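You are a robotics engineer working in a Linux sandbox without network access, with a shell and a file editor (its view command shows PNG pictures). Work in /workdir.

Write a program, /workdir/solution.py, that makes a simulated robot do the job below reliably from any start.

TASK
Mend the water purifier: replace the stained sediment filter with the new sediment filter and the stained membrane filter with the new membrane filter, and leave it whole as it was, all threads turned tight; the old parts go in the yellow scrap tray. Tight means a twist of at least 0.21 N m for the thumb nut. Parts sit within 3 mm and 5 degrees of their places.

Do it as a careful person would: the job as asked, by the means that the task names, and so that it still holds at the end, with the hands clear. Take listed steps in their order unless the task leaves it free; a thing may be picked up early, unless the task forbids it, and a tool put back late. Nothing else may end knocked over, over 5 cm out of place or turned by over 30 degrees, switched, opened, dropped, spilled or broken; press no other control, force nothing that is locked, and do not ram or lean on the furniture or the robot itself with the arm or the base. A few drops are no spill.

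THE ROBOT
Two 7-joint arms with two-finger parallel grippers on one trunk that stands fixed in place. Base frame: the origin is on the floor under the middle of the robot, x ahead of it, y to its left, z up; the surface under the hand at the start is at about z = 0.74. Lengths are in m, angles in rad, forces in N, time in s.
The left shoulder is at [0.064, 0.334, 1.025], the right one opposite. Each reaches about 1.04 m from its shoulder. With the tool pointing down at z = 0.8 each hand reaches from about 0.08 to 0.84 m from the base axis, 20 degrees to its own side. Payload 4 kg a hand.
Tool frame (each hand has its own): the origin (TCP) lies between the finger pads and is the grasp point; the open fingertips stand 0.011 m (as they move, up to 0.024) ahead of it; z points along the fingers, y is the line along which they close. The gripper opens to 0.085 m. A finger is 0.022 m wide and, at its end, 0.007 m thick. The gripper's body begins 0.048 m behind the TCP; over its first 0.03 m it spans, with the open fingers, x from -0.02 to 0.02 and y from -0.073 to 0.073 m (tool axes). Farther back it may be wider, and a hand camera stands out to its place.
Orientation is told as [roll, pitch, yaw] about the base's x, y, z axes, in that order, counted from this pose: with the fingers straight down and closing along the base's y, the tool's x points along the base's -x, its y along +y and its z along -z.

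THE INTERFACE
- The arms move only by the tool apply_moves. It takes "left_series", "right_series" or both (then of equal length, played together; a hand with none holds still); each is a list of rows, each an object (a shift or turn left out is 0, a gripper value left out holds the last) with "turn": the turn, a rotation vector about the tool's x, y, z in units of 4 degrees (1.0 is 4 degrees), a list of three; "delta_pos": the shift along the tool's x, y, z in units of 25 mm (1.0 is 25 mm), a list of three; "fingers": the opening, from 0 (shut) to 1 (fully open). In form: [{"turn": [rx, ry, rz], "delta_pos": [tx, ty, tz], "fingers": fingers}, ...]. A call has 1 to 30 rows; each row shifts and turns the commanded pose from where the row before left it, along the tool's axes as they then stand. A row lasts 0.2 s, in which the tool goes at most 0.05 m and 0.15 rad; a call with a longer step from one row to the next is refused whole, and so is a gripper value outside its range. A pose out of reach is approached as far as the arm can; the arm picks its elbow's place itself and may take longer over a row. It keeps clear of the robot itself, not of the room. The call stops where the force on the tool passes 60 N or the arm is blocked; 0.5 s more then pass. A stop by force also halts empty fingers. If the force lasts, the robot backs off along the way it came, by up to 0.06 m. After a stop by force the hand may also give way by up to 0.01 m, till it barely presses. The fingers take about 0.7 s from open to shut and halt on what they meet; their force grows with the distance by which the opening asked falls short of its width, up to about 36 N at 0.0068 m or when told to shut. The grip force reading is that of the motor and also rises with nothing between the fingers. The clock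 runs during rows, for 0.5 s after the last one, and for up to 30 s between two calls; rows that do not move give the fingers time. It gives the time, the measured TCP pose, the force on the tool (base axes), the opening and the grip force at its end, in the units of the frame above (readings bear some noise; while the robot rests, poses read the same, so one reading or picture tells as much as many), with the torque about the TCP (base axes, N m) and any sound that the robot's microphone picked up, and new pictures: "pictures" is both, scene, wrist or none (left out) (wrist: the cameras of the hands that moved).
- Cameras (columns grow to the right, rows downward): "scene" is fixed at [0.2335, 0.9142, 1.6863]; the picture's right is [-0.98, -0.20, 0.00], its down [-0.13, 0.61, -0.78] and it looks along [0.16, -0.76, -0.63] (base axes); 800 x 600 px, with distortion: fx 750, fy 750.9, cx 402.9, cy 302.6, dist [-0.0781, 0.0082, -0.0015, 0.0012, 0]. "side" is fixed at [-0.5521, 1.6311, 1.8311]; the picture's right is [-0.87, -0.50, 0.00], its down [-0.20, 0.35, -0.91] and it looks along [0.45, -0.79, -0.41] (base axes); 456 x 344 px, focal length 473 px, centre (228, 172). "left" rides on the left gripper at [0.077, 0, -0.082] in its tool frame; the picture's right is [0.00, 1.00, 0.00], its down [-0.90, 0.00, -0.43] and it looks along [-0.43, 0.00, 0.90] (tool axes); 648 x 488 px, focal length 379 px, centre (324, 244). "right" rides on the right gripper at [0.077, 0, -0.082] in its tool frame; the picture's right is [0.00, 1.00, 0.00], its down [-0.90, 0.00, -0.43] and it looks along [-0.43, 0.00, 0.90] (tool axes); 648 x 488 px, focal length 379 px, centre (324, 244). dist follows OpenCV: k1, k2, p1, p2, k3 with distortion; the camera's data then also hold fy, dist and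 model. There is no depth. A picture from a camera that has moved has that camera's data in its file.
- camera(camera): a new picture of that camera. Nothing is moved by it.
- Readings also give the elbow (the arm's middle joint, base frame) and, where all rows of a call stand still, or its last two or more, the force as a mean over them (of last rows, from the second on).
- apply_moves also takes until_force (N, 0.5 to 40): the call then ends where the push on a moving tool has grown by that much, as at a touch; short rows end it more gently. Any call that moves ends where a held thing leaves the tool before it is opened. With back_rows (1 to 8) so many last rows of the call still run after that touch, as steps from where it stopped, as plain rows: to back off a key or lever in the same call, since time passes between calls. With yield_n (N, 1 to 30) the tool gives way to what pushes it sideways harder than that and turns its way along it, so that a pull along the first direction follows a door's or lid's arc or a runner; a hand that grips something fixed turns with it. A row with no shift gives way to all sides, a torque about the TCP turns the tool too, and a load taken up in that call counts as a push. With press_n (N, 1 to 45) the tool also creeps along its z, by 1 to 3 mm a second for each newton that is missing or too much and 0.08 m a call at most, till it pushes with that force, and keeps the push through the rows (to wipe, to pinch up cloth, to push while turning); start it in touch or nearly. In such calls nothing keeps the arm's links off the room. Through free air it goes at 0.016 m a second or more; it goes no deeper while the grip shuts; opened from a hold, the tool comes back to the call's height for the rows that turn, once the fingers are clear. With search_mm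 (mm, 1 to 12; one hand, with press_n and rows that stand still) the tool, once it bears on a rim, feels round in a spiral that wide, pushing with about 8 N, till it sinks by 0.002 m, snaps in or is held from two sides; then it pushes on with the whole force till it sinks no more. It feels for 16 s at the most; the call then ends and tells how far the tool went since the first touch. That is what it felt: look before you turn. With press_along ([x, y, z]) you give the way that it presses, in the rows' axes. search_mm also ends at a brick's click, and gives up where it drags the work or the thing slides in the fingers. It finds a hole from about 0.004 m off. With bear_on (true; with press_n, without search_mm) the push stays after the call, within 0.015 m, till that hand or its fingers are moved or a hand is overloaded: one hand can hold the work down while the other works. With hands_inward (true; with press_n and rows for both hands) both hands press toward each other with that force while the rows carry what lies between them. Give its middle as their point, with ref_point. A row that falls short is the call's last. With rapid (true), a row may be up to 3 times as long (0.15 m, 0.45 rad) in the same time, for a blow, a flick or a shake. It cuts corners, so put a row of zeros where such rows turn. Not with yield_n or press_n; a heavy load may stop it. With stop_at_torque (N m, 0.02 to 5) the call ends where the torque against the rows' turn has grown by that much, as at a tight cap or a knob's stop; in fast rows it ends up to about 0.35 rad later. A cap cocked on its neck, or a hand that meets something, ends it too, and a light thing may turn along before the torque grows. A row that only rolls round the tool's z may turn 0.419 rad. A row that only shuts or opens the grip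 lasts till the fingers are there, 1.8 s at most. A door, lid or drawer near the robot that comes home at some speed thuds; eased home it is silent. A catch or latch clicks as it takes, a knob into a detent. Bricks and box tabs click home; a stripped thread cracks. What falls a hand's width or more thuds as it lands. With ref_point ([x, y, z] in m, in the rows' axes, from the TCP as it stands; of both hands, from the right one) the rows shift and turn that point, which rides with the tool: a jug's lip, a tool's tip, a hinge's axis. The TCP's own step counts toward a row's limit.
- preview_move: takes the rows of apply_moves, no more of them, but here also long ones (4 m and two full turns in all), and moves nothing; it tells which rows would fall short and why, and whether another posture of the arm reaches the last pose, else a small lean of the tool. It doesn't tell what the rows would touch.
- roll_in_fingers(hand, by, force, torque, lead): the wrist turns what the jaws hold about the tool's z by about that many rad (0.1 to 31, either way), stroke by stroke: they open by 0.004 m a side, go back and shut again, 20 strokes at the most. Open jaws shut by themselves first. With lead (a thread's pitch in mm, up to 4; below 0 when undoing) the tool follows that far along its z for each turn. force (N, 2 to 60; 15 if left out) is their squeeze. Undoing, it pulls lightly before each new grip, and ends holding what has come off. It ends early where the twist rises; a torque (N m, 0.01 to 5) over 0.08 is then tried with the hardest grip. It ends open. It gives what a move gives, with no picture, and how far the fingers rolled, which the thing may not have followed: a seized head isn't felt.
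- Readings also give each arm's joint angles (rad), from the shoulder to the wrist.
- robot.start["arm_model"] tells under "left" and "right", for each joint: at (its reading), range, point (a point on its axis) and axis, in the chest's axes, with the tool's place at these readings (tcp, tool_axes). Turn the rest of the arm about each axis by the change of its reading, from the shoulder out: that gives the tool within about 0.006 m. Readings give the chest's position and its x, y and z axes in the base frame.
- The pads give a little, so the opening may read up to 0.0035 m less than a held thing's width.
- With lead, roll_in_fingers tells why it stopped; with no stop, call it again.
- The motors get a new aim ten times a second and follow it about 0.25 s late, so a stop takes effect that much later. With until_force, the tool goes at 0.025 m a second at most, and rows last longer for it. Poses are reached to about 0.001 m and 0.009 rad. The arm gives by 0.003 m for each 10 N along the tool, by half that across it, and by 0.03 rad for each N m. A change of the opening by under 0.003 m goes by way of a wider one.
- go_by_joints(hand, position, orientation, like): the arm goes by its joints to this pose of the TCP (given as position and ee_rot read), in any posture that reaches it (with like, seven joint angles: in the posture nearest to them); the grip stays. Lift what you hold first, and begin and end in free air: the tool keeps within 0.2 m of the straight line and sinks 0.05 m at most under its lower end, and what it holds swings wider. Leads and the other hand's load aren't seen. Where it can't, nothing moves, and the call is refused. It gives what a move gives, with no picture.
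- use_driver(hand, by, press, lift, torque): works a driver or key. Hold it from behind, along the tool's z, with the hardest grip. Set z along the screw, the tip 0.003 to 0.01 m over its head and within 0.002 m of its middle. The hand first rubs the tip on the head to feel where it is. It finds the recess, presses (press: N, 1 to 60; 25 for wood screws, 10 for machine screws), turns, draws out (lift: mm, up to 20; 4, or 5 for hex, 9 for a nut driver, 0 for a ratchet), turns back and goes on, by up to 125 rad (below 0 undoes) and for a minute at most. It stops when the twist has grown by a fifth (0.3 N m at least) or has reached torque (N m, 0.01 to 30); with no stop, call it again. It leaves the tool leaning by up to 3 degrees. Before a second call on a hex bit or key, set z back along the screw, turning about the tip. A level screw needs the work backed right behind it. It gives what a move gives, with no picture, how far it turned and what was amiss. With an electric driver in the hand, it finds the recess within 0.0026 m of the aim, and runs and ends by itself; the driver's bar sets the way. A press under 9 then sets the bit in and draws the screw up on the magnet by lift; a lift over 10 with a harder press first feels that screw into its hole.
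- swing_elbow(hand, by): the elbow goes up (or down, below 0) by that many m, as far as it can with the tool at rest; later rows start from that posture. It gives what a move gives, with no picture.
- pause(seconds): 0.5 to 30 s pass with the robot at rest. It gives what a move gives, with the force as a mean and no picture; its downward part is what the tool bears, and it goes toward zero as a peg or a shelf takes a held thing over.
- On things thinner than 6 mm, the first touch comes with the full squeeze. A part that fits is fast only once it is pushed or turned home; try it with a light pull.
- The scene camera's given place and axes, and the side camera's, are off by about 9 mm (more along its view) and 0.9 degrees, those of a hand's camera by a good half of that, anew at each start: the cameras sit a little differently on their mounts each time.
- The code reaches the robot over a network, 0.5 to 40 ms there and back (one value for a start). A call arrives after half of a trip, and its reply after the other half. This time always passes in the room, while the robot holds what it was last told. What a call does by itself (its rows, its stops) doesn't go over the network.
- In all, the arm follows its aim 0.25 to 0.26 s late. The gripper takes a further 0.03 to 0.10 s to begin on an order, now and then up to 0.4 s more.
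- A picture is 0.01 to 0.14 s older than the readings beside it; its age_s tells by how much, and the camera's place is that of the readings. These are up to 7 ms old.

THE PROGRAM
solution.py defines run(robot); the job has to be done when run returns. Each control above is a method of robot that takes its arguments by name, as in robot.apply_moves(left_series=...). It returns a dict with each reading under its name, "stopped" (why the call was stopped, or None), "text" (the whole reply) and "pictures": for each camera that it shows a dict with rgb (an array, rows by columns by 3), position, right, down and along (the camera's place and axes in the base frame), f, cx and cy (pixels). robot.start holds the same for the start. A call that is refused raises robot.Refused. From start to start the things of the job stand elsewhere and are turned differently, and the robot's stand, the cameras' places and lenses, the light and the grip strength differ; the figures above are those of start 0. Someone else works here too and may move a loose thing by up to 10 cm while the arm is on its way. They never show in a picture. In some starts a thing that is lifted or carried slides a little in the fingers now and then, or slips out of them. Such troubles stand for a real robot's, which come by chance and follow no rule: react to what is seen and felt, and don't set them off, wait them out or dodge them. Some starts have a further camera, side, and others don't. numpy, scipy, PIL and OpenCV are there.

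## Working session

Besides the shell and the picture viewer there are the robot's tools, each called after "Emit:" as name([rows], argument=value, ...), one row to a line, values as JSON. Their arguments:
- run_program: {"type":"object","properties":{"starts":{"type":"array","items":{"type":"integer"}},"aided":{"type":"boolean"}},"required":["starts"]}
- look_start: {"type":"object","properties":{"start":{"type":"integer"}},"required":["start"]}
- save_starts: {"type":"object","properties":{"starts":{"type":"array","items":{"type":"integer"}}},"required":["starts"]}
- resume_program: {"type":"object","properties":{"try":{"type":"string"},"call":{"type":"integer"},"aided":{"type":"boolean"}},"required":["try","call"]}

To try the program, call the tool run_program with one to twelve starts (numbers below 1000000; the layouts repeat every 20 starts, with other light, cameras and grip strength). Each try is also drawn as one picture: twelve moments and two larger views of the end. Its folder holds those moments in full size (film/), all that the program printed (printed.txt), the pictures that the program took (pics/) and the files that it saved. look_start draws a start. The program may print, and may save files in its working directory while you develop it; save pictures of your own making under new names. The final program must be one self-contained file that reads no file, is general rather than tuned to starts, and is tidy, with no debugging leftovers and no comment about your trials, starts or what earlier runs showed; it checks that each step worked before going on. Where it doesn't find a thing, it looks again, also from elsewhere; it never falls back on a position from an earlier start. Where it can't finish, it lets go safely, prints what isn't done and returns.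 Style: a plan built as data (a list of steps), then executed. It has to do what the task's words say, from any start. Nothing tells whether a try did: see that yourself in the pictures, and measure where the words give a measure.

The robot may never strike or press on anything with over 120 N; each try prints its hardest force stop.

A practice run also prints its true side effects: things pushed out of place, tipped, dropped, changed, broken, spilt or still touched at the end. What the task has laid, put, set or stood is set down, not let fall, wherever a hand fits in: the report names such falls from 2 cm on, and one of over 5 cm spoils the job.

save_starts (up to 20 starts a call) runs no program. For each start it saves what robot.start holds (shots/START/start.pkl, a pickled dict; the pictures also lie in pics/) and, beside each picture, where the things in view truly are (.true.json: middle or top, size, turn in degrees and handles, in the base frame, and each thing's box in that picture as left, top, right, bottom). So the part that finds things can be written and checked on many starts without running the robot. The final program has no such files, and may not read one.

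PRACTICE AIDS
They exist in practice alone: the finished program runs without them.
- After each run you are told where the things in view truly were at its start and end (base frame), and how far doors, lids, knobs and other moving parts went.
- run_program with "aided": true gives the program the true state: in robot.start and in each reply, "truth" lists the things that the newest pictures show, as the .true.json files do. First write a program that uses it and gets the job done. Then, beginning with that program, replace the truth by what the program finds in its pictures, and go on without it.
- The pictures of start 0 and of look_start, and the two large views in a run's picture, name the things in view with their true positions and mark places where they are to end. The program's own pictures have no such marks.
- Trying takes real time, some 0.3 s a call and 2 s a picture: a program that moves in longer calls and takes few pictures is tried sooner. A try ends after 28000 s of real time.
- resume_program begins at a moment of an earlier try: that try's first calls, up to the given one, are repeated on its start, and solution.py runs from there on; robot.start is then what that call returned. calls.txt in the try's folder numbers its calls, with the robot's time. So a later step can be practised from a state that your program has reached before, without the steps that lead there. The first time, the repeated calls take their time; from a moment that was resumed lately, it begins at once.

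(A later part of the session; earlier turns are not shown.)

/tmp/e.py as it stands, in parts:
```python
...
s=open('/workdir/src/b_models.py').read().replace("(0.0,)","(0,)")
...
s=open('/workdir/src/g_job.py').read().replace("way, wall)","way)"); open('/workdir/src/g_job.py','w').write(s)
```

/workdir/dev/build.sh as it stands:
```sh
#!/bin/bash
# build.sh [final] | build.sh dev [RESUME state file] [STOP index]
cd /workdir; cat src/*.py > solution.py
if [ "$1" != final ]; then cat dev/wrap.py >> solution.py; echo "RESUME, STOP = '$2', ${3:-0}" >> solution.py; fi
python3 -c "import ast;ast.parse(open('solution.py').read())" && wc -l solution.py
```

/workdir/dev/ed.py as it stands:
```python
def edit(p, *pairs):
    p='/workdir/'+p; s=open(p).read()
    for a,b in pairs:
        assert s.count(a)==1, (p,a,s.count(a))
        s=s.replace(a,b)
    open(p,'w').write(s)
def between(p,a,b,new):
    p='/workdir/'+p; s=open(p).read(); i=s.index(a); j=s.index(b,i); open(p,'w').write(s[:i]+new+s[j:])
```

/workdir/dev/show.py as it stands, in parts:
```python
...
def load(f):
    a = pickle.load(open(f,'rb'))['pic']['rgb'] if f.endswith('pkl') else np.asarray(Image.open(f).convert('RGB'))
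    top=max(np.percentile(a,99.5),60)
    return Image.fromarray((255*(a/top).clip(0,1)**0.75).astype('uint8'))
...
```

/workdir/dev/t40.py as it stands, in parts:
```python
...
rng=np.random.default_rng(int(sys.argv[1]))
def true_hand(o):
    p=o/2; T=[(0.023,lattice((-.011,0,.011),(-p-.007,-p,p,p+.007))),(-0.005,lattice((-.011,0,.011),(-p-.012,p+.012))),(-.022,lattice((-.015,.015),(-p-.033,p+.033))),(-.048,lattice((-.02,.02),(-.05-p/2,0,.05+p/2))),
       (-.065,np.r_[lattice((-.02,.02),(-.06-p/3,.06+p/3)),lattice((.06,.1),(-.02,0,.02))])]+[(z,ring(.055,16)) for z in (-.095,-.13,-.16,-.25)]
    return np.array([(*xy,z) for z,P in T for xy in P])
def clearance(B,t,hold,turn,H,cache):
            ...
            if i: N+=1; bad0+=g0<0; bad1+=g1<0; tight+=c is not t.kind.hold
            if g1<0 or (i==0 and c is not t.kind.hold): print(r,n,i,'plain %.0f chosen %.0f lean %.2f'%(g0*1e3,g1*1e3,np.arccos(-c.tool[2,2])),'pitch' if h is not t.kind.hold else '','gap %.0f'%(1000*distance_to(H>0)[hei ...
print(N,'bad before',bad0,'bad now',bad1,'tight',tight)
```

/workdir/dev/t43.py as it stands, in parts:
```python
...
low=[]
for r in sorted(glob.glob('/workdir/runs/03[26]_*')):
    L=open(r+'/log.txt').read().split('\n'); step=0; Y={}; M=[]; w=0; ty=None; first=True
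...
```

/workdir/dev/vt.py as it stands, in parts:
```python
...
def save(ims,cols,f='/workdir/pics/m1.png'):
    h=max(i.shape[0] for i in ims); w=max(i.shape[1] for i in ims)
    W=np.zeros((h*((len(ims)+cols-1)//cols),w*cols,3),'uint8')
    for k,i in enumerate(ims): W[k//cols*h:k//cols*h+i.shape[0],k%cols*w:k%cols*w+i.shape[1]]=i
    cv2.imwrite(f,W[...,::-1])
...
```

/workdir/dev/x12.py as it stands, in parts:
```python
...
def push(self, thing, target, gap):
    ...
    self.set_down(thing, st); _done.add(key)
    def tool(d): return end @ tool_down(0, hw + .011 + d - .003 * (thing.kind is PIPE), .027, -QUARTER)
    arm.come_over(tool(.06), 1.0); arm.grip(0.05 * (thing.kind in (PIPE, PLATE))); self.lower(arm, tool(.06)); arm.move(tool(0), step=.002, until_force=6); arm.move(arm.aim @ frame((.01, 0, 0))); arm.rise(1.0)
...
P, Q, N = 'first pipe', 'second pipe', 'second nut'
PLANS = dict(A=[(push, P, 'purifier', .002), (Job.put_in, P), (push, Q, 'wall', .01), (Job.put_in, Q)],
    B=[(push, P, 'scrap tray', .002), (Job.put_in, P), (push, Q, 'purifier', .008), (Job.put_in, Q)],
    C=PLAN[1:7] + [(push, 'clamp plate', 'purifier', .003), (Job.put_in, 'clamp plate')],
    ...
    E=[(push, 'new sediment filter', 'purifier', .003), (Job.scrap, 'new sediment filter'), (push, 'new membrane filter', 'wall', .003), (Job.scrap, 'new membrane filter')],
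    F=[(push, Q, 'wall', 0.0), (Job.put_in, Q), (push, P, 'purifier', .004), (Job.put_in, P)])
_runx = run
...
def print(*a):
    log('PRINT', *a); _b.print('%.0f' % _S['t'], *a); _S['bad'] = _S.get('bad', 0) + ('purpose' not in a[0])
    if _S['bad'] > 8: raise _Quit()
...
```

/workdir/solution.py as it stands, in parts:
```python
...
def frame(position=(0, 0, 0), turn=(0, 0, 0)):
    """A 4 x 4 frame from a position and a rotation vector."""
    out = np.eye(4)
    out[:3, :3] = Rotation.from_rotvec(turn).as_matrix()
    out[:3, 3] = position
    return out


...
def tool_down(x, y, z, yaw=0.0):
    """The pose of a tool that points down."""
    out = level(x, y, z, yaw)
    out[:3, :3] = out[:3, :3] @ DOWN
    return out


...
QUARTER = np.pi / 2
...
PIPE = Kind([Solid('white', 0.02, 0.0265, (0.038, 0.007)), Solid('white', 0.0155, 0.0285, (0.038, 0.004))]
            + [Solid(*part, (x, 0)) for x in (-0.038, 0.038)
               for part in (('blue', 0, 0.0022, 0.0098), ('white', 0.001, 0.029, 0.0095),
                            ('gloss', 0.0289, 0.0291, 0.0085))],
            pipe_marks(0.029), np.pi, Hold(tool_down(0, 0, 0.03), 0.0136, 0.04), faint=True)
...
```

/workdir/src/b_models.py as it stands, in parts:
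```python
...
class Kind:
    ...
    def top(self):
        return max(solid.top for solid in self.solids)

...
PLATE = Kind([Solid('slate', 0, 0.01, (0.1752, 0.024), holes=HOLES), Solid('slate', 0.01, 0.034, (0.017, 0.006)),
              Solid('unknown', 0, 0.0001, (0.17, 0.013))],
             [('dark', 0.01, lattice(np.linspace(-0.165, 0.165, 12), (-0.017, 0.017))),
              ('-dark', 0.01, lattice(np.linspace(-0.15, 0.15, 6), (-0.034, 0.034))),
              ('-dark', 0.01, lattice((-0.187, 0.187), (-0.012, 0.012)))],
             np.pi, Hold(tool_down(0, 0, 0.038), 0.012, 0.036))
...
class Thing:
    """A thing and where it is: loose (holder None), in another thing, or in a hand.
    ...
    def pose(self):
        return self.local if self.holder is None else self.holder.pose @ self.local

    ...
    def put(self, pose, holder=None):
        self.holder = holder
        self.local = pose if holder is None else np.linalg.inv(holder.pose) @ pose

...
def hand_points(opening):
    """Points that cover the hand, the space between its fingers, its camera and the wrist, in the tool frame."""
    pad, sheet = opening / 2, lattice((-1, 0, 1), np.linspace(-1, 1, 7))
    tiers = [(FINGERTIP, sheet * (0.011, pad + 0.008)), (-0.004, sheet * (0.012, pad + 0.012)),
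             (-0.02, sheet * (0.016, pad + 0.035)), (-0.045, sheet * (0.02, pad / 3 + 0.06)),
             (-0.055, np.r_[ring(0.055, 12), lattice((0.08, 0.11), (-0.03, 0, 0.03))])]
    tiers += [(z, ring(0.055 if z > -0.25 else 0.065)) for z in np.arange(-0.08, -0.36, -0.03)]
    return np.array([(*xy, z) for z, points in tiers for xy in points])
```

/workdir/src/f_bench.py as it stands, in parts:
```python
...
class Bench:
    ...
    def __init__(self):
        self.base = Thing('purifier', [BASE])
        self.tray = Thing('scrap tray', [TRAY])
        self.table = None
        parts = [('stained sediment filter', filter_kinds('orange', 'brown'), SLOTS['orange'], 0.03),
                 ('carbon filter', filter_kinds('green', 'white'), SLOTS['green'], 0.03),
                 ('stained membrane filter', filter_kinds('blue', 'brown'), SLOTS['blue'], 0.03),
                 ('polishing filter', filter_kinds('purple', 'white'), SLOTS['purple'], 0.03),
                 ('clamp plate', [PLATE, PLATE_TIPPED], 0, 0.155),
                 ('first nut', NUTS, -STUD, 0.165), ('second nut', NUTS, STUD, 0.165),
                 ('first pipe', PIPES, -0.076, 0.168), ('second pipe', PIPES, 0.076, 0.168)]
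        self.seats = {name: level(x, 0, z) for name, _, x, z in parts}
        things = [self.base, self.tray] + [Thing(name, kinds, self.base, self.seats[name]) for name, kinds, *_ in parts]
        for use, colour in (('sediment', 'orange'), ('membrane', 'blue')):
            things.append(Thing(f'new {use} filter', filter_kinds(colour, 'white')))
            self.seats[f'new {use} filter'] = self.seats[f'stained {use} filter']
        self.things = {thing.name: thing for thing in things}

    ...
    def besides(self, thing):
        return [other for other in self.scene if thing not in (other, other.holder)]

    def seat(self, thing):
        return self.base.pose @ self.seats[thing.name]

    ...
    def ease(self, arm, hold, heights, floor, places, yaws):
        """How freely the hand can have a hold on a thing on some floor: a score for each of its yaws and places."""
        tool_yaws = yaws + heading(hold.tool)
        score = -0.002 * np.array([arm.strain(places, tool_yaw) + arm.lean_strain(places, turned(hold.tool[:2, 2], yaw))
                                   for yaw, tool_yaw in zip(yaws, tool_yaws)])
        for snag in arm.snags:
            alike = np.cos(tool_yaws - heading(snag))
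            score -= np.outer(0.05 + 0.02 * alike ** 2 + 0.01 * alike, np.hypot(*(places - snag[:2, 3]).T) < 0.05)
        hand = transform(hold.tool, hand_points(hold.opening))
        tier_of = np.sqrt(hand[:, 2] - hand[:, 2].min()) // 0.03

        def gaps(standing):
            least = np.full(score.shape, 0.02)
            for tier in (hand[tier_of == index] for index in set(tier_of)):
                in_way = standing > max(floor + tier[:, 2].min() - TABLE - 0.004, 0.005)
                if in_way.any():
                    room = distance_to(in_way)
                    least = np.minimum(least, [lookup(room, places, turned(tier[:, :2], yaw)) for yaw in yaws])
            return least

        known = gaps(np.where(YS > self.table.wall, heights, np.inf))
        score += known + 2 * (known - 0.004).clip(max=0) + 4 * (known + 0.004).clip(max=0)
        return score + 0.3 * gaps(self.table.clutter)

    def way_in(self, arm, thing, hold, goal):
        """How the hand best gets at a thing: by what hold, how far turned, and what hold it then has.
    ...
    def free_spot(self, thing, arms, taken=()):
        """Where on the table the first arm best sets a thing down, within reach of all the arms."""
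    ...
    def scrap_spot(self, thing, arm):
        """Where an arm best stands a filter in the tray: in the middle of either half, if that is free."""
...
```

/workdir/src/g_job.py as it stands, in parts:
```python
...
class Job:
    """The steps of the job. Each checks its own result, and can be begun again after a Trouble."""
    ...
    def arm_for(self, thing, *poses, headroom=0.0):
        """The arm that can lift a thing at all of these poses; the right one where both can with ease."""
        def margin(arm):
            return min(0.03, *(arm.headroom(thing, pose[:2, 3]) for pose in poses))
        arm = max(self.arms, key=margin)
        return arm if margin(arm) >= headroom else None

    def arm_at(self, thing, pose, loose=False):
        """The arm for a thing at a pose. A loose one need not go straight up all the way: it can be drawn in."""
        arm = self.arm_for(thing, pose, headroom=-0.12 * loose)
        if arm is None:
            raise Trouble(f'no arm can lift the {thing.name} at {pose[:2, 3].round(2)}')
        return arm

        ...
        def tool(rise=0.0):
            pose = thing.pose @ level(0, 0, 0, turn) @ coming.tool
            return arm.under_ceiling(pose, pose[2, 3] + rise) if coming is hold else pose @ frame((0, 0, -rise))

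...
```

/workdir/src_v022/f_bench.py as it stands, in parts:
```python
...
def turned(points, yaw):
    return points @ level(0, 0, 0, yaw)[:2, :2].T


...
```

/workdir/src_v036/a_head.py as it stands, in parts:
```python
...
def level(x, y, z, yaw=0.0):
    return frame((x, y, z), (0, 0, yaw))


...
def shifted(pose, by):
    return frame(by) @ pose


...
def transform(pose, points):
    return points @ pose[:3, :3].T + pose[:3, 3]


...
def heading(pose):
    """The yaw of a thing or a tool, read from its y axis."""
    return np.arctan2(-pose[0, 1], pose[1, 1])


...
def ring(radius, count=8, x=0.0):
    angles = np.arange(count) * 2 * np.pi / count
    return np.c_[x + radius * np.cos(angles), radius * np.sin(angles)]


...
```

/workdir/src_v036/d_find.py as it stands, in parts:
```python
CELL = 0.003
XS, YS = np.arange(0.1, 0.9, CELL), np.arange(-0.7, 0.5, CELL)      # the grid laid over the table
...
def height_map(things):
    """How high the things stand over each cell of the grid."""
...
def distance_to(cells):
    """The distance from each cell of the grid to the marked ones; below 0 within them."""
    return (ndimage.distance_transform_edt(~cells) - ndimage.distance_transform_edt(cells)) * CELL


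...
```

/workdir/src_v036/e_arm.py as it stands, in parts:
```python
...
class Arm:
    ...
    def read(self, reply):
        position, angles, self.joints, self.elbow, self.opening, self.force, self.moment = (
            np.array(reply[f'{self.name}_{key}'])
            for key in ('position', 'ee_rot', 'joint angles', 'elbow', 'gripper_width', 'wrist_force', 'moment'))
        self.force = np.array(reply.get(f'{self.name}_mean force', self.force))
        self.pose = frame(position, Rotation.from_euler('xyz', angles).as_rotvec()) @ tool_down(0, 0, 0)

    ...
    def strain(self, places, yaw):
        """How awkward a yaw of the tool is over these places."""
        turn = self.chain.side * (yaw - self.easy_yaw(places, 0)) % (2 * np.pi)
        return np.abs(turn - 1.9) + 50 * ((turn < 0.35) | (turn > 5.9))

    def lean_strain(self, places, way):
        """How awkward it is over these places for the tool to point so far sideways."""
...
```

```bash
cd /workdir; python3 - <<'E'
exec(open('dev/ed.py').read())
edit('src/b_models.py', ("ring(0.055 if z > -0.25 else 0.065))", "ring(0.056 if z > -0.25 else 0.065, 16))"))
E
cat > dev/t44.py <<'E'
# planned spots by the current code + random moves
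exec(open('/workdir/dev/t40.py').read().split("runs=")[0])
src=open('/workdir/src/f_bench.py').read()
for a,b in zip(sys.argv[3::2],sys.argv[4::2]): assert a in src; src=src.replace(a,b)
exec(src)
runs={int(r.split('start')[1])%20:r.split('/')[-1] for r in sorted(glob.glob('/workdir/runs/03[26]_*'))}
N=far=bad=tight=0; K=int(sys.argv[2]); NF=0; t0=time.time()
for r in list(runs.values())[int(sys.argv[1])%2::2]:
    B,arms=load(r,1); tb=B.table; tb.clutter[np.isinf(tb.clutter)]=.22; J=Job.__new__(Job); J.arms=arms; J.bench=B; plate=B.things['clamp plate']; arms[0].wall=tb.wall
    names=('first pipe','second pipe','first nut','second nut','clamp plate'); out=[]
    for n in names:
        t=B.things[n]; arm=J.arm_at(t,t.pose); t.holder=arm; arm.hold=t.kind.hold; t.local=np.linalg.inv(arm.hold.tool)
        taken=[Thing('room',[PLATE],None,B.free_spot(plate,arms[:1]))] if plate.holder is B.base else []
        t.put(B.free_spot(t,[arm],taken))
    for n in names[::-1]:
        t=B.things[n]; home=t.local; H=height_map(B.besides(t)); H=np.maximum(H,.045*(height_map([B.tray])>0)); H[:,YS<tb.wall-.015]=9; cache={}
        out.append('%.0f/%.0f'%(1000*min(.099,clearance(B,t,t.kind.hold,0,H,cache)),1000*min(.099,clearance(B,t,t.kind.hold,0,tb.clutter,{}))))
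        for i in range(60):
            while True:
                a=rng.uniform(0,2*np.pi); t.local=shifted(home@level(0,0,0,rng.uniform(-.25,.25)),np.array([np.cos(a),np.sin(a),0])*rng.uniform(.025,.1)); M=height_map([t])>0
                if not (ndimage.binary_dilation(M)&((H>0)|~tb.top.any(1)[:,None])).any() and (tb.clutter[M]>0).mean()<.2: break
            NF+=1
            try: arm=J.arm_for(t,t.pose,B.seat(t)) or J.arm_at(t,t.pose,True)
            except Trouble as e: far+=1; continue
            if i>=K: continue
            c,turn,h=B.way_in(arm,t,t.kind.hold,B.seat(t)); g1=clearance(B,t,c,turn,H,cache); N+=1; bad+=g1<0; tight+=c is not t.kind.hold
            if g1<0: print('  ',n,'chosen %.0f lean %.2f'%(g1*1e3,np.arccos(-c.tool[2,2])),'gap %.0f'%(1000*distance_to(H>0)[M].min()),t.pose[:2,3]*1000)
        t.holder,t.local=B.base,B.seats[n]
    print(r[-3:],*out,far,flush=True)
print(N,'bad',bad,'tight',tight,'| far',far,'of',NF,'%.0fs'%(time.time()-t0))
E
export OMP_NUM_THREADS=1; (timeout 570 python3 dev/t44.py 0 8 > /tmp/a 2>&1 & timeout 570 python3 dev/t44.py 1 8 > /tmp/b 2>&1; wait); cat /tmp/a /tmp/b
```

```text
   clamp plate chosen -3 lean 0.00 gap 6 [495.3  10.3]
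   second nut chosen -13 lean 0.45 gap 18 [458.8 128.1]
   second nut chosen -4 lean 0.45 gap 9 [464.3 153.8]
   second nut chosen -3 lean 0.45 gap 12 [462.  158.8]
   first pipe chosen -9 lean 0.00 gap 8 [ 579.4 -200.8]
   first pipe chosen -3 lean 0.00 gap 15 [ 596.1 -198. ]
121 30/6 13/15 42/-22 39/7 42/13 0
   second nut chosen -21 lean 0.00 gap 16 [ 423.9 -186.1]
   second nut chosen -15 lean 0.00 gap 4 [ 336.9 -190.6]
   second nut chosen -8 lean 0.45 gap 23 [ 314.7 -194.8]
   second pipe chosen -6 lean 0.00 gap 6 [ 320.4 -129.4]
   second pipe chosen -6 lean 0.00 gap 38 [275.8 -69.9]
   second pipe chosen -11 lean 0.00 gap 4 [336.3 -87.7]
   second pipe chosen -6 lean 0.45 gap 9 [293.8 -37.8]
   first pipe chosen -6 lean 0.20 gap 4 [ 456.2 -109.2]
124 27/7 21/47 60/15 30/99 19/78 9
   clamp plate chosen -3 lean 0.00 gap 36 [379.6 129.8]
   second pipe chosen -4 lean 0.00 gap 8 [ 630.3 -248.4]
   second pipe chosen -3 lean 0.00 gap 13 [ 480.1 -244.1]
   second pipe chosen -9 lean 0.00 gap 6 [ 636.6 -227.9]
107 47/50 40/93 30/36 33/93 51/30 9
   first pipe chosen -3 lean 0.00 gap 19 [ 358.7 -159.2]
   first pipe chosen -6 lean 0.20 gap 8 [ 348.  -101.6]
   first pipe chosen -3 lean 0.00 gap 23 [ 366.4 -171.6]
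   first pipe chosen -3 lean 0.00 gap 19 [298.6 -63.3]
109 21/30 28/72 19/61 23/19 23/99 16
   first nut chosen -3 lean 0.00 gap 15 [423.3 123.2]
   first nut chosen -3 lean 0.45 gap 15 [472.2 120.5]
   second pipe chosen -3 lean 0.00 gap 54 [381.5 186.4]
111 48/27 99/40 25/21 23/33 47/54 16
113 32/99 30/21 48/21 26/69 24/30 16
   second nut chosen -3 lean 0.00 gap 11 [ 504.3 -114.6]
   second nut chosen -7 lean 0.00 gap 4 [ 436.1 -193.9]
   second pipe chosen -20 lean 0.20 gap 11 [437.7  96.3]
120 39/60 20/87 49/21 40/24 40/27 16
   second pipe chosen -3 lean 0.00 gap 4 [470.   29.7]
126 48/99 30/24 23/84 22/34 43/99 16
   first nut chosen -4 lean 0.00 gap 38 [344.6  81.9]
   first pipe chosen -4 lean 0.20 gap 6 [ 579.9 -206.1]
135 57/99 25/37 22/24 41/57 20/27 16
   first nut chosen -7 lean 0.00 gap 24 [ 647.7 -188.6]
138 42/54 23/-20 30/30 51/66 34/33 16
396 bad 32 tight 53 | far 16 of 3000 196s
   second pipe chosen -6 lean 0.00 gap 9 [360.9 155.8]
   first pipe chosen -3 lean 0.00 gap 24 [500.9  93.4]
   first pipe chosen -12 lean 0.20 gap 6 [473.6 109.6]
   first pipe chosen -15 lean 0.00 gap 27 [524.5 -43.6]
   first pipe chosen -16 lean 0.00 gap 21 [530.8 -49.4]
122 95/24 24/9 25/22 27/13 20/75 0
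   second nut chosen -6 lean 0.00 gap 8 [419.1 -25.2]
   first nut chosen -3 lean 0.00 gap 4 [443.4 117.2]
105 79/99 21/93 20/21 26/-9 23/12 0
   first nut chosen -21 lean 0.00 gap 6 [ 456.4 -199.6]
108 41/99 37/3 32/34 24/38 27/72 6
   first nut chosen -7 lean 0.00 gap 4 [554.4 116.4]
   first nut chosen -3 lean 0.00 gap 8 [545.9 111.8]
110 57/17 23/67 22/21 22/50 30/28 6
   clamp plate chosen -4 lean 0.00 gap 27 [558.6  33.6]
   second pipe chosen -7 lean 0.45 gap 18 [ 517.9 -168. ]
   second pipe chosen -7 lean 0.45 gap 12 [ 540.1 -190.5]
   first pipe chosen -13 lean 0.00 gap 21 [523.4 -81.1]
   first pipe chosen -6 lean 0.00 gap 21 [ 466.  -138.8]
   first pipe chosen -3 lean 0.20 gap 6 [ 457.2 -104.5]
   first pipe chosen -11 lean 0.00 gap 9 [536.3 -76.5]
   first pipe chosen -6 lean 0.20 gap 6 [ 451.7 -155.9]
112 23/15 11/4 93/-6 18/99 17/99 6
   first nut chosen -7 lean 0.00 gap 31 [549.7  10.1]
   second pipe chosen -6 lean 0.45 gap 15 [256.9 157.9]
   second pipe chosen -3 lean 0.45 gap 12 [260.5 162. ]
   first pipe chosen -3 lean 0.00 gap 24 [395.  106.9]
137 42/75 20/-15 18/-12 21/-15 24/12 9
   clamp plate chosen -3 lean 0.00 gap 4 [450.9  -0.5]
123 30/18 61/4 26/12 17/78 36/24 9
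   second nut chosen -8 lean 0.00 gap 4 [283.3 -15.2]
   first nut chosen -7 lean 0.00 gap 4 [422.5  51.6]
134 48/15 19/99 20/19 60/23 28/99 9
   second nut chosen -7 lean 0.00 gap 32 [ 607.4 -189.2]
   second pipe chosen -4 lean 0.00 gap 9 [ 443.3 -248.5]
136 19/45 21/-11 27/24 40/90 32/99 9
   first nut chosen -3 lean 0.00 gap 39 [319.3 -61.3]
   first nut chosen -3 lean 0.00 gap 38 [372.3 -47.4]
   second pipe chosen -3 lean 0.00 gap 9 [ 556.1 -238.8]
   first pipe chosen -15 lean 0.45 gap 6 [285.4  23.8]
   first pipe chosen -8 lean 0.00 gap 37 [381.3  80.6]
139 28/87 48/6 20/76 23/-15 24/25 9
398 bad 32 tight 52 | far 9 of 3000 198s
```

```bash
cd /workdir; python3 - <<'E'
exec(open('dev/ed.py').read())
edit('dev/t44.py', ("    for n in names[::-1]:\n", """    for u in ('sediment','membrane'):
        t=B.things[f'stained {u} filter']; t.holder=arms[0]; t.put(B.scrap_spot(t,arms[0]),B.tray); t=B.things[f'new {u} filter']; t.put(B.seat(t),B.base)
    for n in names[::-1]:
"""), ("            if g1<0: print(", "            if g1<0: BAD.append((r,{k:(x.holder and x.holder.name,x.local) for k,x in B.things.items()},n,arm.name)); print("), ("N=far=", "BAD=[]; N=far="), ("print(N,'bad'", "pickle.dump(BAD,open('/tmp/bad%s.pkl'%sys.argv[1],'wb')); print(N,'bad'"))
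E
export OMP_NUM_THREADS=1; (timeout 570 python3 dev/t44.py 0 8 > /tmp/a 2>&1 & timeout 570 python3 dev/t44.py 1 8 > /tmp/b 2>&1; wait); grep -h "bad" /tmp/a /tmp/b
cat > dev/t45.py <<'E'
exec(open('/workdir/dev/t40.py').read().split("runs=")[0])
ims=[]
for r,T,n,an in sum((pickle.load(open('/tmp/bad%d.pkl'%k,'rb')) for k in (0,1)),[])[:32]:
    B,arms=load(r,1); tb=B.table; tb.clutter[np.isinf(tb.clutter)]=.22; arms[0].wall=tb.wall; arm=arms[an=='left']
    for k,(h,l) in T.items(): B.things[k].holder,B.things[k].local=B.things.get(h),l
    t=B.things[n]; H=height_map(B.besides(t)); H=np.maximum(H,.045*(height_map([B.tray])>0)); H[:,YS<tb.wall-.015]=9
    c,turn,h=B.way_in(arm,t,t.kind.hold,B.seat(t)); g=clearance(B,t,c,turn,H,{})
    im=np.zeros(H.shape+(3,),'uint8')+220; im[tb.clutter>0]=(220,170,120); im[H>0]=(150,150,255); im[H>.04]=(90,90,255); im[H>.1]=(0,0,160); im[height_map([t])>0]=(0,160,0)
    im=cv2.resize(np.pad(im,((50,50),(50,50),(0,0))),None,fx=2,fy=2,interpolation=0); P=transform(t.pose@level(0,0,0,turn)@c.tool,true_hand(c.opening))
    for p in P: cv2.circle(im,tuple(((p[1::-1]-(YS[0],XS[0]))/CELL*2+101).astype(int)),1,(255,0,0),-1)
    i,j=((t.pose[:2,3]-(XS[0],YS[0]))/CELL*2+100).astype(int); im=im[i-95:i+95,j-95:j+95][::-1,::-1].copy()
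    cv2.putText(im,'%s %s %.0f L%.2f'%(r[-3:],an[0],g*1e3,np.arccos(-c.tool[2,2])),(3,12),0,.45,(0,0,0)); ims.append(np.pad(im,((1,1),(1,1),(0,0))))
save(ims,8)
E
python3 dev/t45.py 0
```

```text
398 bad 17 tight 20 | far 13 of 3000 149s
400 bad 15 tight 20 | far 6 of 3000 145s
```

View /workdir/pics/m1.png

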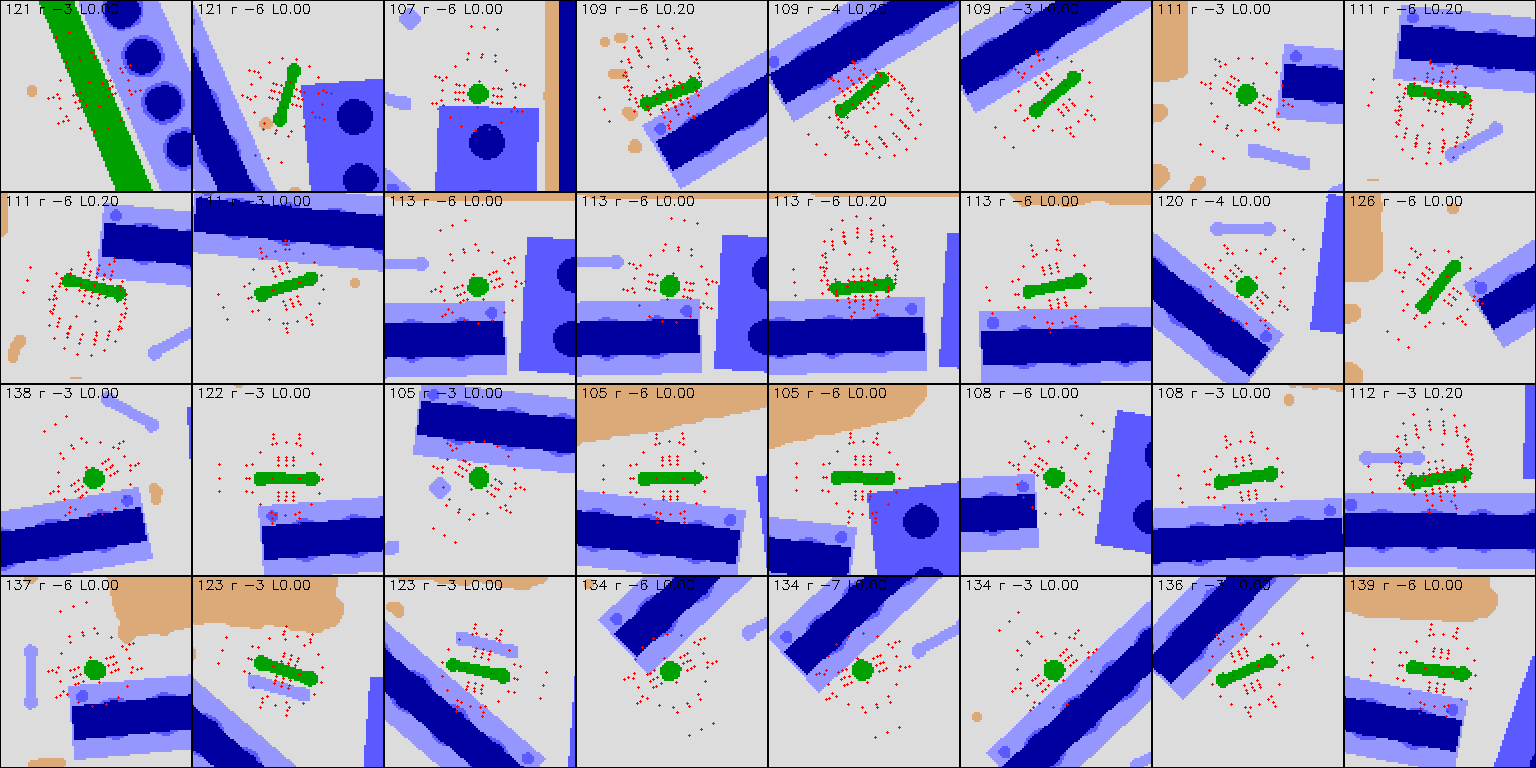

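```bash
cd /workdir; python3 - <<'E'
exec(open('dev/ed.py').read())
edit('src/f_bench.py', ("""        tool_yaws = yaws + heading(hold.tool)
        score = -0.002 * np.array([arm.strain(places, tool_yaw) + arm.lean_strain(places, turned(hold.tool[:2, 2], yaw))
                                   for yaw, tool_yaw in zip(yaws, tool_yaws)])
        for snag in arm.snags:
            alike = np.cos(tool_yaws - heading(snag))
            score -= np.outer(0.05 + 0.02 * alike ** 2 + 0.01 * alike, np.hypot(*(places - snag[:2, 3]).T) < 0.05)
""", """        tool_yaws, ways = yaws + heading(hold.tool), np.array([turned(hold.tool[:2, 2], yaw) for yaw in yaws])
        score = -0.002 * np.array([arm.strain(places, yaw) + arm.lean_strain(places, way)
                                   for yaw, way in zip(tool_yaws, ways)])
        for snag in arm.snags:
            alike, same_lean = np.cos(tool_yaws - heading(snag)), np.hypot(*(ways - snag[:2, 2]).T) < 0.1
            score -= np.outer(0.03 + 0.02 * same_lean + 0.02 * alike ** 2 + 0.01 * alike,
                              np.hypot(*(places - snag[:2, 3]).T) < 0.05)
"""), ("score += known + 2 * (known - 0.004).clip(max=0) + 4 * (known + 0.004).clip(max=0)", "score += known + 4 * (known - 0.006).clip(max=0) - 0.04 * (known < 0)"))
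E
export OMP_NUM_THREADS=1; (timeout 570 python3 dev/t44.py 0 8 > /tmp/a 2>&1 & timeout 570 python3 dev/t44.py 1 8 > /tmp/b 2>&1; wait); grep -hv chosen /tmp/a /tmp/b; python3 dev/t45.py 0
```

```text
121 30/6 51/15 42/-22 99/7 42/13 0
124 72/7 31/47 48/15 99/99 19/78 7
107 99/50 40/93 30/36 33/93 51/30 7
109 21/30 28/72 19/61 23/19 23/99 13
111 48/27 99/40 25/21 23/33 47/54 13
113 32/99 30/21 48/21 46/69 24/30 13
120 39/60 20/87 49/21 42/24 40/27 13
126 48/99 30/24 23/84 46/34 43/99 13
135 57/99 25/37 99/24 41/57 20/27 13
138 42/54 23/-20 30/30 99/66 62/33 13
398 bad 6 tight 31 | far 13 of 3000 158s
122 95/24 24/9 25/22 27/13 20/75 0
105 79/99 21/93 20/21 26/-9 99/12 0
108 41/99 37/3 38/34 24/38 27/72 4
110 57/17 23/67 22/21 58/50 30/28 4
112 80/15 51/4 93/-6 18/99 18/99 4
137 42/75 30/-15 18/-12 99/-15 24/12 6
123 30/18 61/4 99/12 17/78 36/24 6
134 48/15 19/99 40/19 60/23 28/99 6
136 19/45 21/-11 27/24 40/90 32/99 6
139 28/87 48/6 99/76 23/-15 99/25 6
400 bad 4 tight 32 | far 6 of 3000 159s
```

View /workdir/pics/m1.png

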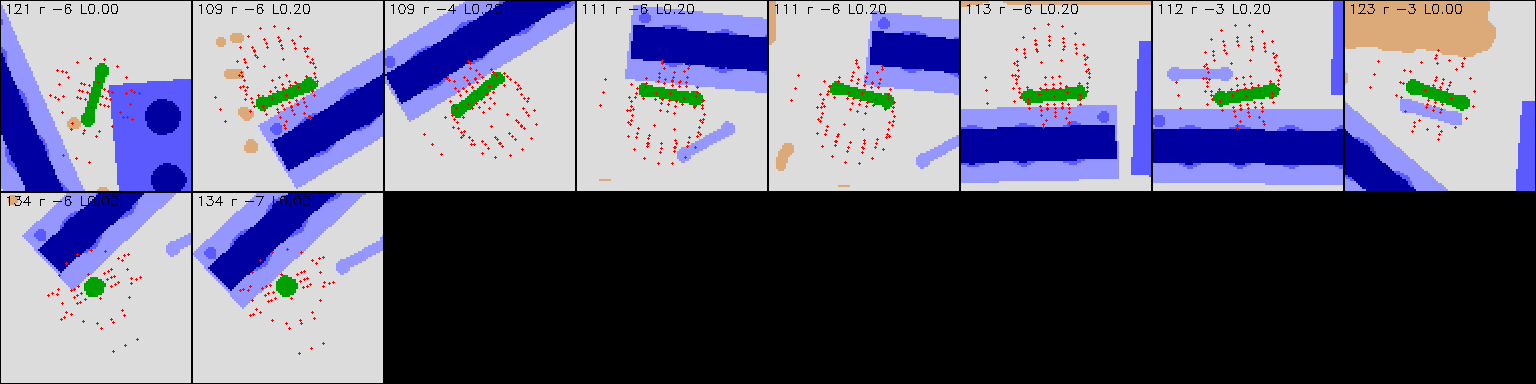

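```bash
cd /workdir; python3 - <<'E'
exec(open('dev/ed.py').read())
edit('dev/x12.py', ("(push, P, 'purifier', .002)", "(push, P, 'purifier', .009)"), ("(push, P, 'scrap tray', .002)", "(push, P, 'scrap tray', .012)"), ("(push, Q, 'purifier', .008)", "(push, Q, 'purifier', .016)"), ("(push, P, 'purifier', .004)", "(push, P, 'purifier', .003)"),
("def tool(d): return end @ tool_down(0, hw + .011 + d - .003 * (thing.kind is PIPE), .027, -QUARTER)", "def tool(d): return end @ frame((0, hw + .011 + d - .003 * (thing.kind is PIPE), .005), (-.6 * ('filter' in thing.name), 0, 0)) @ tool_down(0, 0, .022 + .008 * ('filter' in thing.name), -QUARTER)"))
E
dev/build.sh dev; cat dev/x12.py >> solution.py; awk 'length>120' src/*.py
```

```text
1697 solution.py
```

Emit:
run_program(starts=[7,14,5,10,1,4], aided=true)

```text
start 7: the program ran to its end; ended at 290 s after 150 calls; force stops 0; side effects: wp base is still touched; picture: runs/038_start7/film.png
truly, at the start (base frame, m): purifier base middle [0.479, -0.105, 0.829], turned -131.0 degrees; sediment filter middle [0.467, 0.116, 0.816], turned 9.0 degrees; carbon filter middle [0.504, -0.076, 0.846], turned -131.0 degrees; membrane filter middle [0.507, 0.203, 0.816], turned -37.0 degrees; polishing filter middle [0.405, -0.191, 0.846], turned -131.0 degrees; clamp plate middle [0.479, -0.105, 0.912], turned -131.0 degrees; link pipe middle [0.528, -0.047, 0.923], turned -131.0 degrees; link pipe middle [0.429, -0.163, 0.923], turned -131.0 degrees; thumb nut middle [0.583, 0.016, 0.914], turned -131.0 degrees; thumb nut middle [0.375, -0.226, 0.914], turned -131.0 degrees; stained sediment filter middle [0.553, -0.018, 0.846], turned -131.0 degrees; stained membrane filter middle [0.454, -0.134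, 0.846], turned -131.0 degrees; scrap top [0.425, -0.392, 0.744], turned -92.0 degrees; purifier leaflet middle [0.788, 0.084, 0.873], turned -87.0 degrees; black can cover middle [0.55, 0.305, 0.762], turned -90.0 degrees; yellow scrap tray middle [0.425, -0.392, 0.762], turned -92.0 degrees
truly, at the end (base frame, m): purifier base middle [0.479, -0.105, 0.829], turned -131.0 degrees; sediment filter middle [0.467, 0.116, 0.816], turned 9.0 degrees; carbon filter middle [0.504, -0.076, 0.846], turned -131.0 degrees; membrane filter middle [0.507, 0.203, 0.816], turned -37.0 degrees; polishing filter middle [0.405, -0.191, 0.846], turned -131.0 degrees; clamp plate middle [0.479, -0.105, 0.912], turned -131.0 degrees; link pipe middle [0.39, -0.095, 0.755], turned -131.0 degrees; link pipe middle [0.429, -0.163, 0.923], turned -131.0 degrees; thumb nut middle [0.583, 0.016, 0.914], turned -131.0 degrees; stained sediment filter middle [0.553, -0.018, 0.846], turned -131.0 degrees; stained membrane filter middle [0.454, -0.134, 0.846], turned -131.0 degrees; yellow scrap tray middle [0.425, -0.392, 0.762], turned -92.0 degrees; blue lock grip middle [0.425, 0.29, 0.752], turned -90.0 degrees; yellow spark button middle [0.33, 0.295, 0.753], turned -90.0 degrees; orange gas can middle [0.41, 0.425, 0.805], turned -90.0 degrees; green battery middle [0.355, 0.36, 0.765], turned -90.0 degrees
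131 on purpose: pushed first pipe
139 put_in: the first pipe is not where it was
157 put_in: the right hand met something on its way down
178 put_in: the right hand met something on its way down
200 put_in: the right hand met something on its way down
214 put_in: the right hand met something on its way down
234 put_in: the right hand met something on its way down
256 put_in: the right hand met something on its way down
269 put_in: the right hand met something on its way down
290 put_in: the right hand met something on its way down

start 14: the program ran to its end; ended at 348 s after 179 calls; force stops 0; side effects: none; picture: runs/038_start14/film.png
truly, at the start (base frame, m): purifier base middle [0.444, -0.081, 0.829], turned -47.0 degrees; sediment filter middle [0.321, 0.194, 0.816], turned 6.0 degrees; carbon filter middle [0.418, -0.053, 0.846], turned -47.0 degrees; membrane filter middle [0.433, 0.149, 0.816], turned -111.0 degrees; polishing filter middle [0.522, -0.164, 0.846], turned -47.0 degrees; clamp plate middle [0.444, -0.081, 0.912], turned -47.0 degrees; link pipe middle [0.392, -0.025, 0.923], turned -47.0 degrees; link pipe middle [0.496, -0.136, 0.923], turned -47.0 degrees; thumb nut middle [0.334, 0.036, 0.914], turned -47.0 degrees; thumb nut middle [0.553, -0.197, 0.914], turned -47.0 degrees; stained sediment filter middle [0.366, 0.003, 0.846], turned -47.0 degrees; stained membrane filter middle [0.47, -0.108, 0.846], turned -47.0 degrees; scrap top [0.425, -0.369, 0.744], turned -107.0 degrees; yellow scrap tray middle [0.425, -0.369, 0.762], turned -107.0 degrees; blue lock grip middle [0.425, 0.29, 0.752], turned -90.0 degrees; black can cover middle [0.55, 0.305, 0.762], turned -90.0 degrees
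truly, at the end (base frame, m): purifier base middle [0.444, -0.081, 0.829], turned -47.0 degrees; sediment filter middle [0.321, 0.194, 0.816], turned 6.0 degrees; carbon filter middle [0.418, -0.053, 0.846], turned -47.0 degrees; membrane filter middle [0.433, 0.149, 0.816], turned -111.0 degrees; polishing filter middle [0.522, -0.164, 0.846], turned -47.0 degrees; clamp plate middle [0.444, -0.081, 0.912], turned -47.0 degrees; link pipe middle [0.392, -0.025, 0.923], turned -47.0 degrees; link pipe middle [0.495, -0.136, 0.923], turned -47.0 degrees; thumb nut middle [0.334, 0.036, 0.914], turned -47.0 degrees; thumb nut middle [0.553, -0.197, 0.914], turned -47.0 degrees; stained sediment filter middle [0.366, 0.003, 0.846], turned -47.0 degrees; stained membrane filter middle [0.47, -0.108, 0.846], turned -47.0 degrees; scrap top [0.421, -0.368, 0.744], turned -106.0 degrees; orange gas can middle [0.41, 0.425, 0.805], turned -90.0 degrees; green battery middle [0.355, 0.36, 0.765], turned -90.0 degrees; pot support middle [0.333, 0.535, 0.764], turned 0.0 degrees
137 on purpose: pushed first pipe
144 put_in: the first pipe is not where it was
162 put_in: the right hand met something on its way down
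281 on purpose: pushed second pipe
289 put_in: the second pipe is not where it was
348 The purifier is mended.

start 5: the program ran to its end; ended at 751 s after 359 calls; force stops 0; side effects: none; picture: runs/038_start5/film.png
truly, at the start (base frame, m): purifier base middle [0.491, -0.079, 0.829], turned -97.0 degrees; sediment filter middle [0.41, 0.231, 0.816], turned 1.0 degrees; carbon filter middle [0.495, -0.041, 0.846], turned -97.0 degrees; membrane filter middle [0.593, 0.203, 0.816], turned -111.0 degrees; polishing filter middle [0.477, -0.192, 0.846], turned -97.0 degrees; clamp plate middle [0.491, -0.079, 0.912], turned -97.0 degrees; link pipe middle [0.499, -0.003, 0.923], turned -97.0 degrees; link pipe middle [0.482, -0.154, 0.923], turned -97.0 degrees; thumb nut middle [0.509, 0.08, 0.914], turned -97.0 degrees; thumb nut middle [0.472, -0.238, 0.914], turned -97.0 degrees; stained sediment filter middle [0.504, 0.034, 0.846], turned -97.0 degrees; stained membrane filter middle [0.486, -0.116, 0.846], turned -97.0 degrees; scrap top [0.485, -0.368, 0.744], turned -83.0 degrees; yellow scrap tray middle [0.485, -0.368, 0.762], turned -83.0 degrees; black can cover middle [0.55, 0.305, 0.762], turned -90.0 degrees; yellow spark button middle [0.33, 0.295, 0.753], turned -90.0 degrees
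truly, at the end (base frame, m): purifier base middle [0.49, -0.079, 0.829], turned -97.0 degrees; sediment filter middle [0.41, 0.231, 0.816], turned 1.0 degrees; carbon filter middle [0.495, -0.041, 0.846], turned -97.0 degrees; membrane filter middle [0.593, 0.203, 0.816], turned -111.0 degrees; polishing filter middle [0.476, -0.192, 0.846], turned -97.0 degrees; clamp plate middle [0.49, -0.079, 0.912], turned -97.0 degrees; link pipe middle [0.499, -0.003, 0.923], turned -97.0 degrees; link pipe middle [0.335, 0.137, 0.755], turned 0.0 degrees; thumb nut middle [0.509, 0.08, 0.914], turned -97.0 degrees; thumb nut middle [0.471, -0.238, 0.915], turned 123.0 degrees; stained sediment filter middle [0.504, 0.034, 0.846], turned -97.0 degrees; stained membrane filter middle [0.486, -0.117, 0.846], turned -97.0 degrees; scrap top [0.485, -0.368, 0.744], turned -83.0 degrees; orange gas can middle [0.41, 0.425, 0.805], turned -90.0 degrees; green battery middle [0.355, 0.36, 0.765], turned -90.0 degrees; pot support middle [0.333, 0.535, 0.764], turned 0.0 degrees
297 on purpose: pushed second nut
304 push: the second nut is not where it was
319 push: the right hand met something on its way down
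397 on purpose: pushed second nut
401 push: the second nut is not where it was
419 push: the second nut is not where it was
558 on purpose: pushed second nut
562 screw_on: the second nut is not where it was
751 The purifier is mended.

start 10: the program ran to its end; ended at 516 s after 224 calls; force stops 0; side effects: none; picture: runs/038_start10/film.png
truly, at the start (base frame, m): purifier base middle [0.528, -0.059, 0.829], turned -123.0 degrees; sediment filter middle [0.373, 0.222, 0.816], turned -87.0 degrees; carbon filter middle [0.549, -0.027, 0.846], turned -123.0 degrees; membrane filter middle [0.333, -0.123, 0.816], turned -177.0 degrees; polishing filter middle [0.465, -0.154, 0.846], turned -123.0 degrees; clamp plate middle [0.528, -0.059, 0.912], turned -123.0 degrees; link pipe middle [0.57, 0.004, 0.923], turned -123.0 degrees; link pipe middle [0.486, -0.123, 0.923], turned -123.0 degrees; thumb nut middle [0.616, 0.074, 0.914], turned -123.0 degrees; thumb nut middle [0.44, -0.193, 0.914], turned -123.0 degrees; stained sediment filter middle [0.591, 0.036, 0.846], turned -123.0 degrees; stained membrane filter middle [0.507, -0.091, 0.846], turned -123.0 degrees; scrap top [0.487, -0.363, 0.744], turned -84.0 degrees; blue lock grip middle [0.425, 0.29, 0.752], turned -90.0 degrees; yellow spark button middle [0.33, 0.295, 0.753], turned -90.0 degrees; black can cover middle [0.55, 0.305, 0.762], turned -90.0 degrees
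truly, at the end (base frame, m): purifier base middle [0.528, -0.059, 0.829], turned -123.0 degrees; sediment filter middle [0.373, 0.222, 0.816], turned -87.0 degrees; carbon filter middle [0.549, -0.027, 0.846], turned -123.0 degrees; membrane filter middle [0.333, -0.123, 0.816], turned -177.0 degrees; polishing filter middle [0.465, -0.154, 0.846], turned -123.0 degrees; clamp plate middle [0.528, -0.059, 0.912], turned -123.0 degrees; link pipe middle [0.57, 0.004, 0.923], turned -123.0 degrees; link pipe middle [0.701, -0.471, 0.755], turned 179.0 degrees; thumb nut middle [0.616, 0.074, 0.914], turned -123.0 degrees; stained sediment filter middle [0.591, 0.036, 0.846], turned -123.0 degrees; stained membrane filter middle [0.507, -0.091, 0.846], turned -123.0 degrees; scrap top [0.487, -0.363, 0.744], turned -84.0 degrees; yellow scrap tray middle [0.487, -0.363, 0.762], turned -84.0 degrees; orange gas can middle [0.41, 0.425, 0.805], turned -90.0 degrees; green battery middle [0.355, 0.36, 0.765], turned -90.0 degrees; pot support middle [0.333, 0.535, 0.764], turned 0.0 degrees
130 on purpose: pushed second pipe
138 put_in: the second pipe is not where it was
160 put_in: the fingers did not get hold of the second pipe
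218 put_in: the fingers did not get hold of the second pipe
275 put_in: the fingers did not get hold of the second pipe
331 put_in: the fingers did not get hold of the second pipe
387 put_in: the fingers did not get hold of the second pipe
432 put_in: the right hand met something on its way down
463 put_in: the fingers did not get hold of the second pipe
516 put_in: the right hand met something on its way down

start 1: the program ran to its end; ended at 267 s after 138 calls; force stops 0; side effects: wp plate is still touched; picture: runs/038_start1/film.png
truly, at the start (base frame, m): purifier base middle [0.518, -0.078, 0.829], turned -156.0 degrees; sediment filter middle [0.366, 0.105, 0.816], turned 93.0 degrees; carbon filter middle [0.552, -0.063, 0.846], turned -156.0 degrees; membrane filter middle [0.513, 0.149, 0.816], turned -25.0 degrees; polishing filter middle [0.414, -0.124, 0.846], turned -156.0 degrees; clamp plate middle [0.518, -0.078, 0.912], turned -156.0 degrees; link pipe middle [0.587, -0.047, 0.923], turned -156.0 degrees; link pipe middle [0.448, -0.109, 0.923], turned -156.0 degrees; thumb nut middle [0.664, -0.013, 0.914], turned -156.0 degrees; thumb nut middle [0.371, -0.143, 0.914], turned -156.0 degrees; stained sediment filter middle [0.622, -0.032, 0.846], turned -156.0 degrees; stained membrane filter middle [0.483, -0.093, 0.846], turned -156.0 degrees; scrap top [0.489, -0.3, 0.744], turned -85.0 degrees; yellow scrap tray middle [0.489, -0.3, 0.762], turned -85.0 degrees
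truly, at the end (base frame, m): purifier base middle [0.518, -0.078, 0.829], turned -156.0 degrees; sediment filter middle [0.366, 0.105, 0.816], turned 93.0 degrees; carbon filter middle [0.552, -0.063, 0.846], turned -156.0 degrees; membrane filter middle [0.513, 0.149, 0.816], turned -25.0 degrees; polishing filter middle [0.414, -0.124, 0.846], turned -156.0 degrees; clamp plate middle [0.518, -0.078, 0.912], turned -156.0 degrees; link pipe middle [0.467, -0.024, 0.755], turned -156.0 degrees; link pipe middle [0.448, -0.109, 0.923], turned -156.0 degrees; thumb nut middle [0.664, -0.013, 0.914], turned -156.0 degrees; thumb nut middle [0.371, -0.143, 0.914], turned -156.0 degrees; stained sediment filter middle [0.622, -0.032, 0.846], turned -156.0 degrees; stained membrane filter middle [0.483, -0.094, 0.846], turned -156.0 degrees; scrap top [0.489, -0.3, 0.744], turned -85.0 degrees; yellow scrap tray middle [0.489, -0.3, 0.762], turned -85.0 degrees; blue lock grip middle [0.475, 0.29, 0.752], turned -90.0 degrees; yellow spark button middle [0.38, 0.295, 0.753], turned -90.0 degrees
8 survey: go_by_joints was refused: it found no way there; nothing moved
127 on purpose: pushed first pipe
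134 put_in: the first pipe is not where it was
153 put_in: the right hand met something on its way down
176 put_in: the right hand met something on its way down
197 put_in: the right hand met something on its way down
211 put_in: the right hand met something on its way down
231 put_in: the right hand met something on its way down
253 put_in: the right hand met something on its way down
267 put_in: the right hand met something on its way down

start 4: the program ran to its end; ended at 388 s after 174 calls; force stops 0; side effects: none; picture: runs/038_start4/film.png
truly, at the start (base frame, m): purifier base middle [0.52, -0.16, 0.829], turned -105.0 degrees; sediment filter middle [0.364, -0.157, 0.816], turned -22.0 degrees; carbon filter middle [0.53, -0.123, 0.846], turned -105.0 degrees; membrane filter middle [0.33, -0.006, 0.816], turned 20.0 degrees; polishing filter middle [0.49, -0.27, 0.846], turned -105.0 degrees; clamp plate middle [0.52, -0.16, 0.912], turned -105.0 degrees; link pipe middle [0.54, -0.086, 0.923], turned -105.0 degrees; link pipe middle [0.5, -0.233, 0.923], turned -105.0 degrees; thumb nut middle [0.562, -0.005, 0.914], turned -105.0 degrees; thumb nut middle [0.478, -0.314, 0.914], turned -105.0 degrees; stained sediment filter middle [0.55, -0.05, 0.846], turned -105.0 degrees; stained membrane filter middle [0.51, -0.196, 0.846], turned -105.0 degrees; scrap top [0.484, -0.456, 0.744], turned -83.0 degrees; purifier leaflet middle [0.752, -0.117, 0.873], turned -85.0 degrees; black can cover middle [0.5, 0.205, 0.762], turned -90.0 degrees; blue lock grip middle [0.375, 0.19, 0.752], turned -90.0 degrees
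truly, at the end (base frame, m): purifier base middle [0.52, -0.16, 0.829], turned -105.0 degrees; sediment filter middle [0.364, -0.157, 0.816], turned -22.0 degrees; carbon filter middle [0.53, -0.123, 0.846], turned -105.0 degrees; membrane filter middle [0.33, -0.006, 0.816], turned 20.0 degrees; polishing filter middle [0.49, -0.27, 0.846], turned -105.0 degrees; clamp plate middle [0.52, -0.16, 0.912], turned -105.0 degrees; link pipe middle [0.54, -0.086, 0.923], turned -105.0 degrees; link pipe middle [0.5, -0.233, 0.923], turned -105.0 degrees; thumb nut middle [0.562, -0.005, 0.914], turned -105.0 degrees; thumb nut middle [0.478, -0.314, 0.914], turned -105.0 degrees; stained sediment filter middle [0.55, -0.05, 0.846], turned -105.0 degrees; stained membrane filter middle [0.51, -0.197, 0.846], turned -105.0 degrees; scrap top [0.479, -0.457, 0.744], turned -83.0 degrees; orange gas can middle [0.36, 0.325, 0.805], turned -90.0 degrees; pot support middle [0.283, 0.435, 0.764], turned 0.0 degrees; pot support middle [0.283, 0.485, 0.764], turned 0.0 degrees
126 on purpose: pushed first pipe
133 put_in: the first pipe is not where it was
151 put_in: the right hand met something on its way down
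300 push: the right hand met something on its way down
388 The purifier is mended.
```

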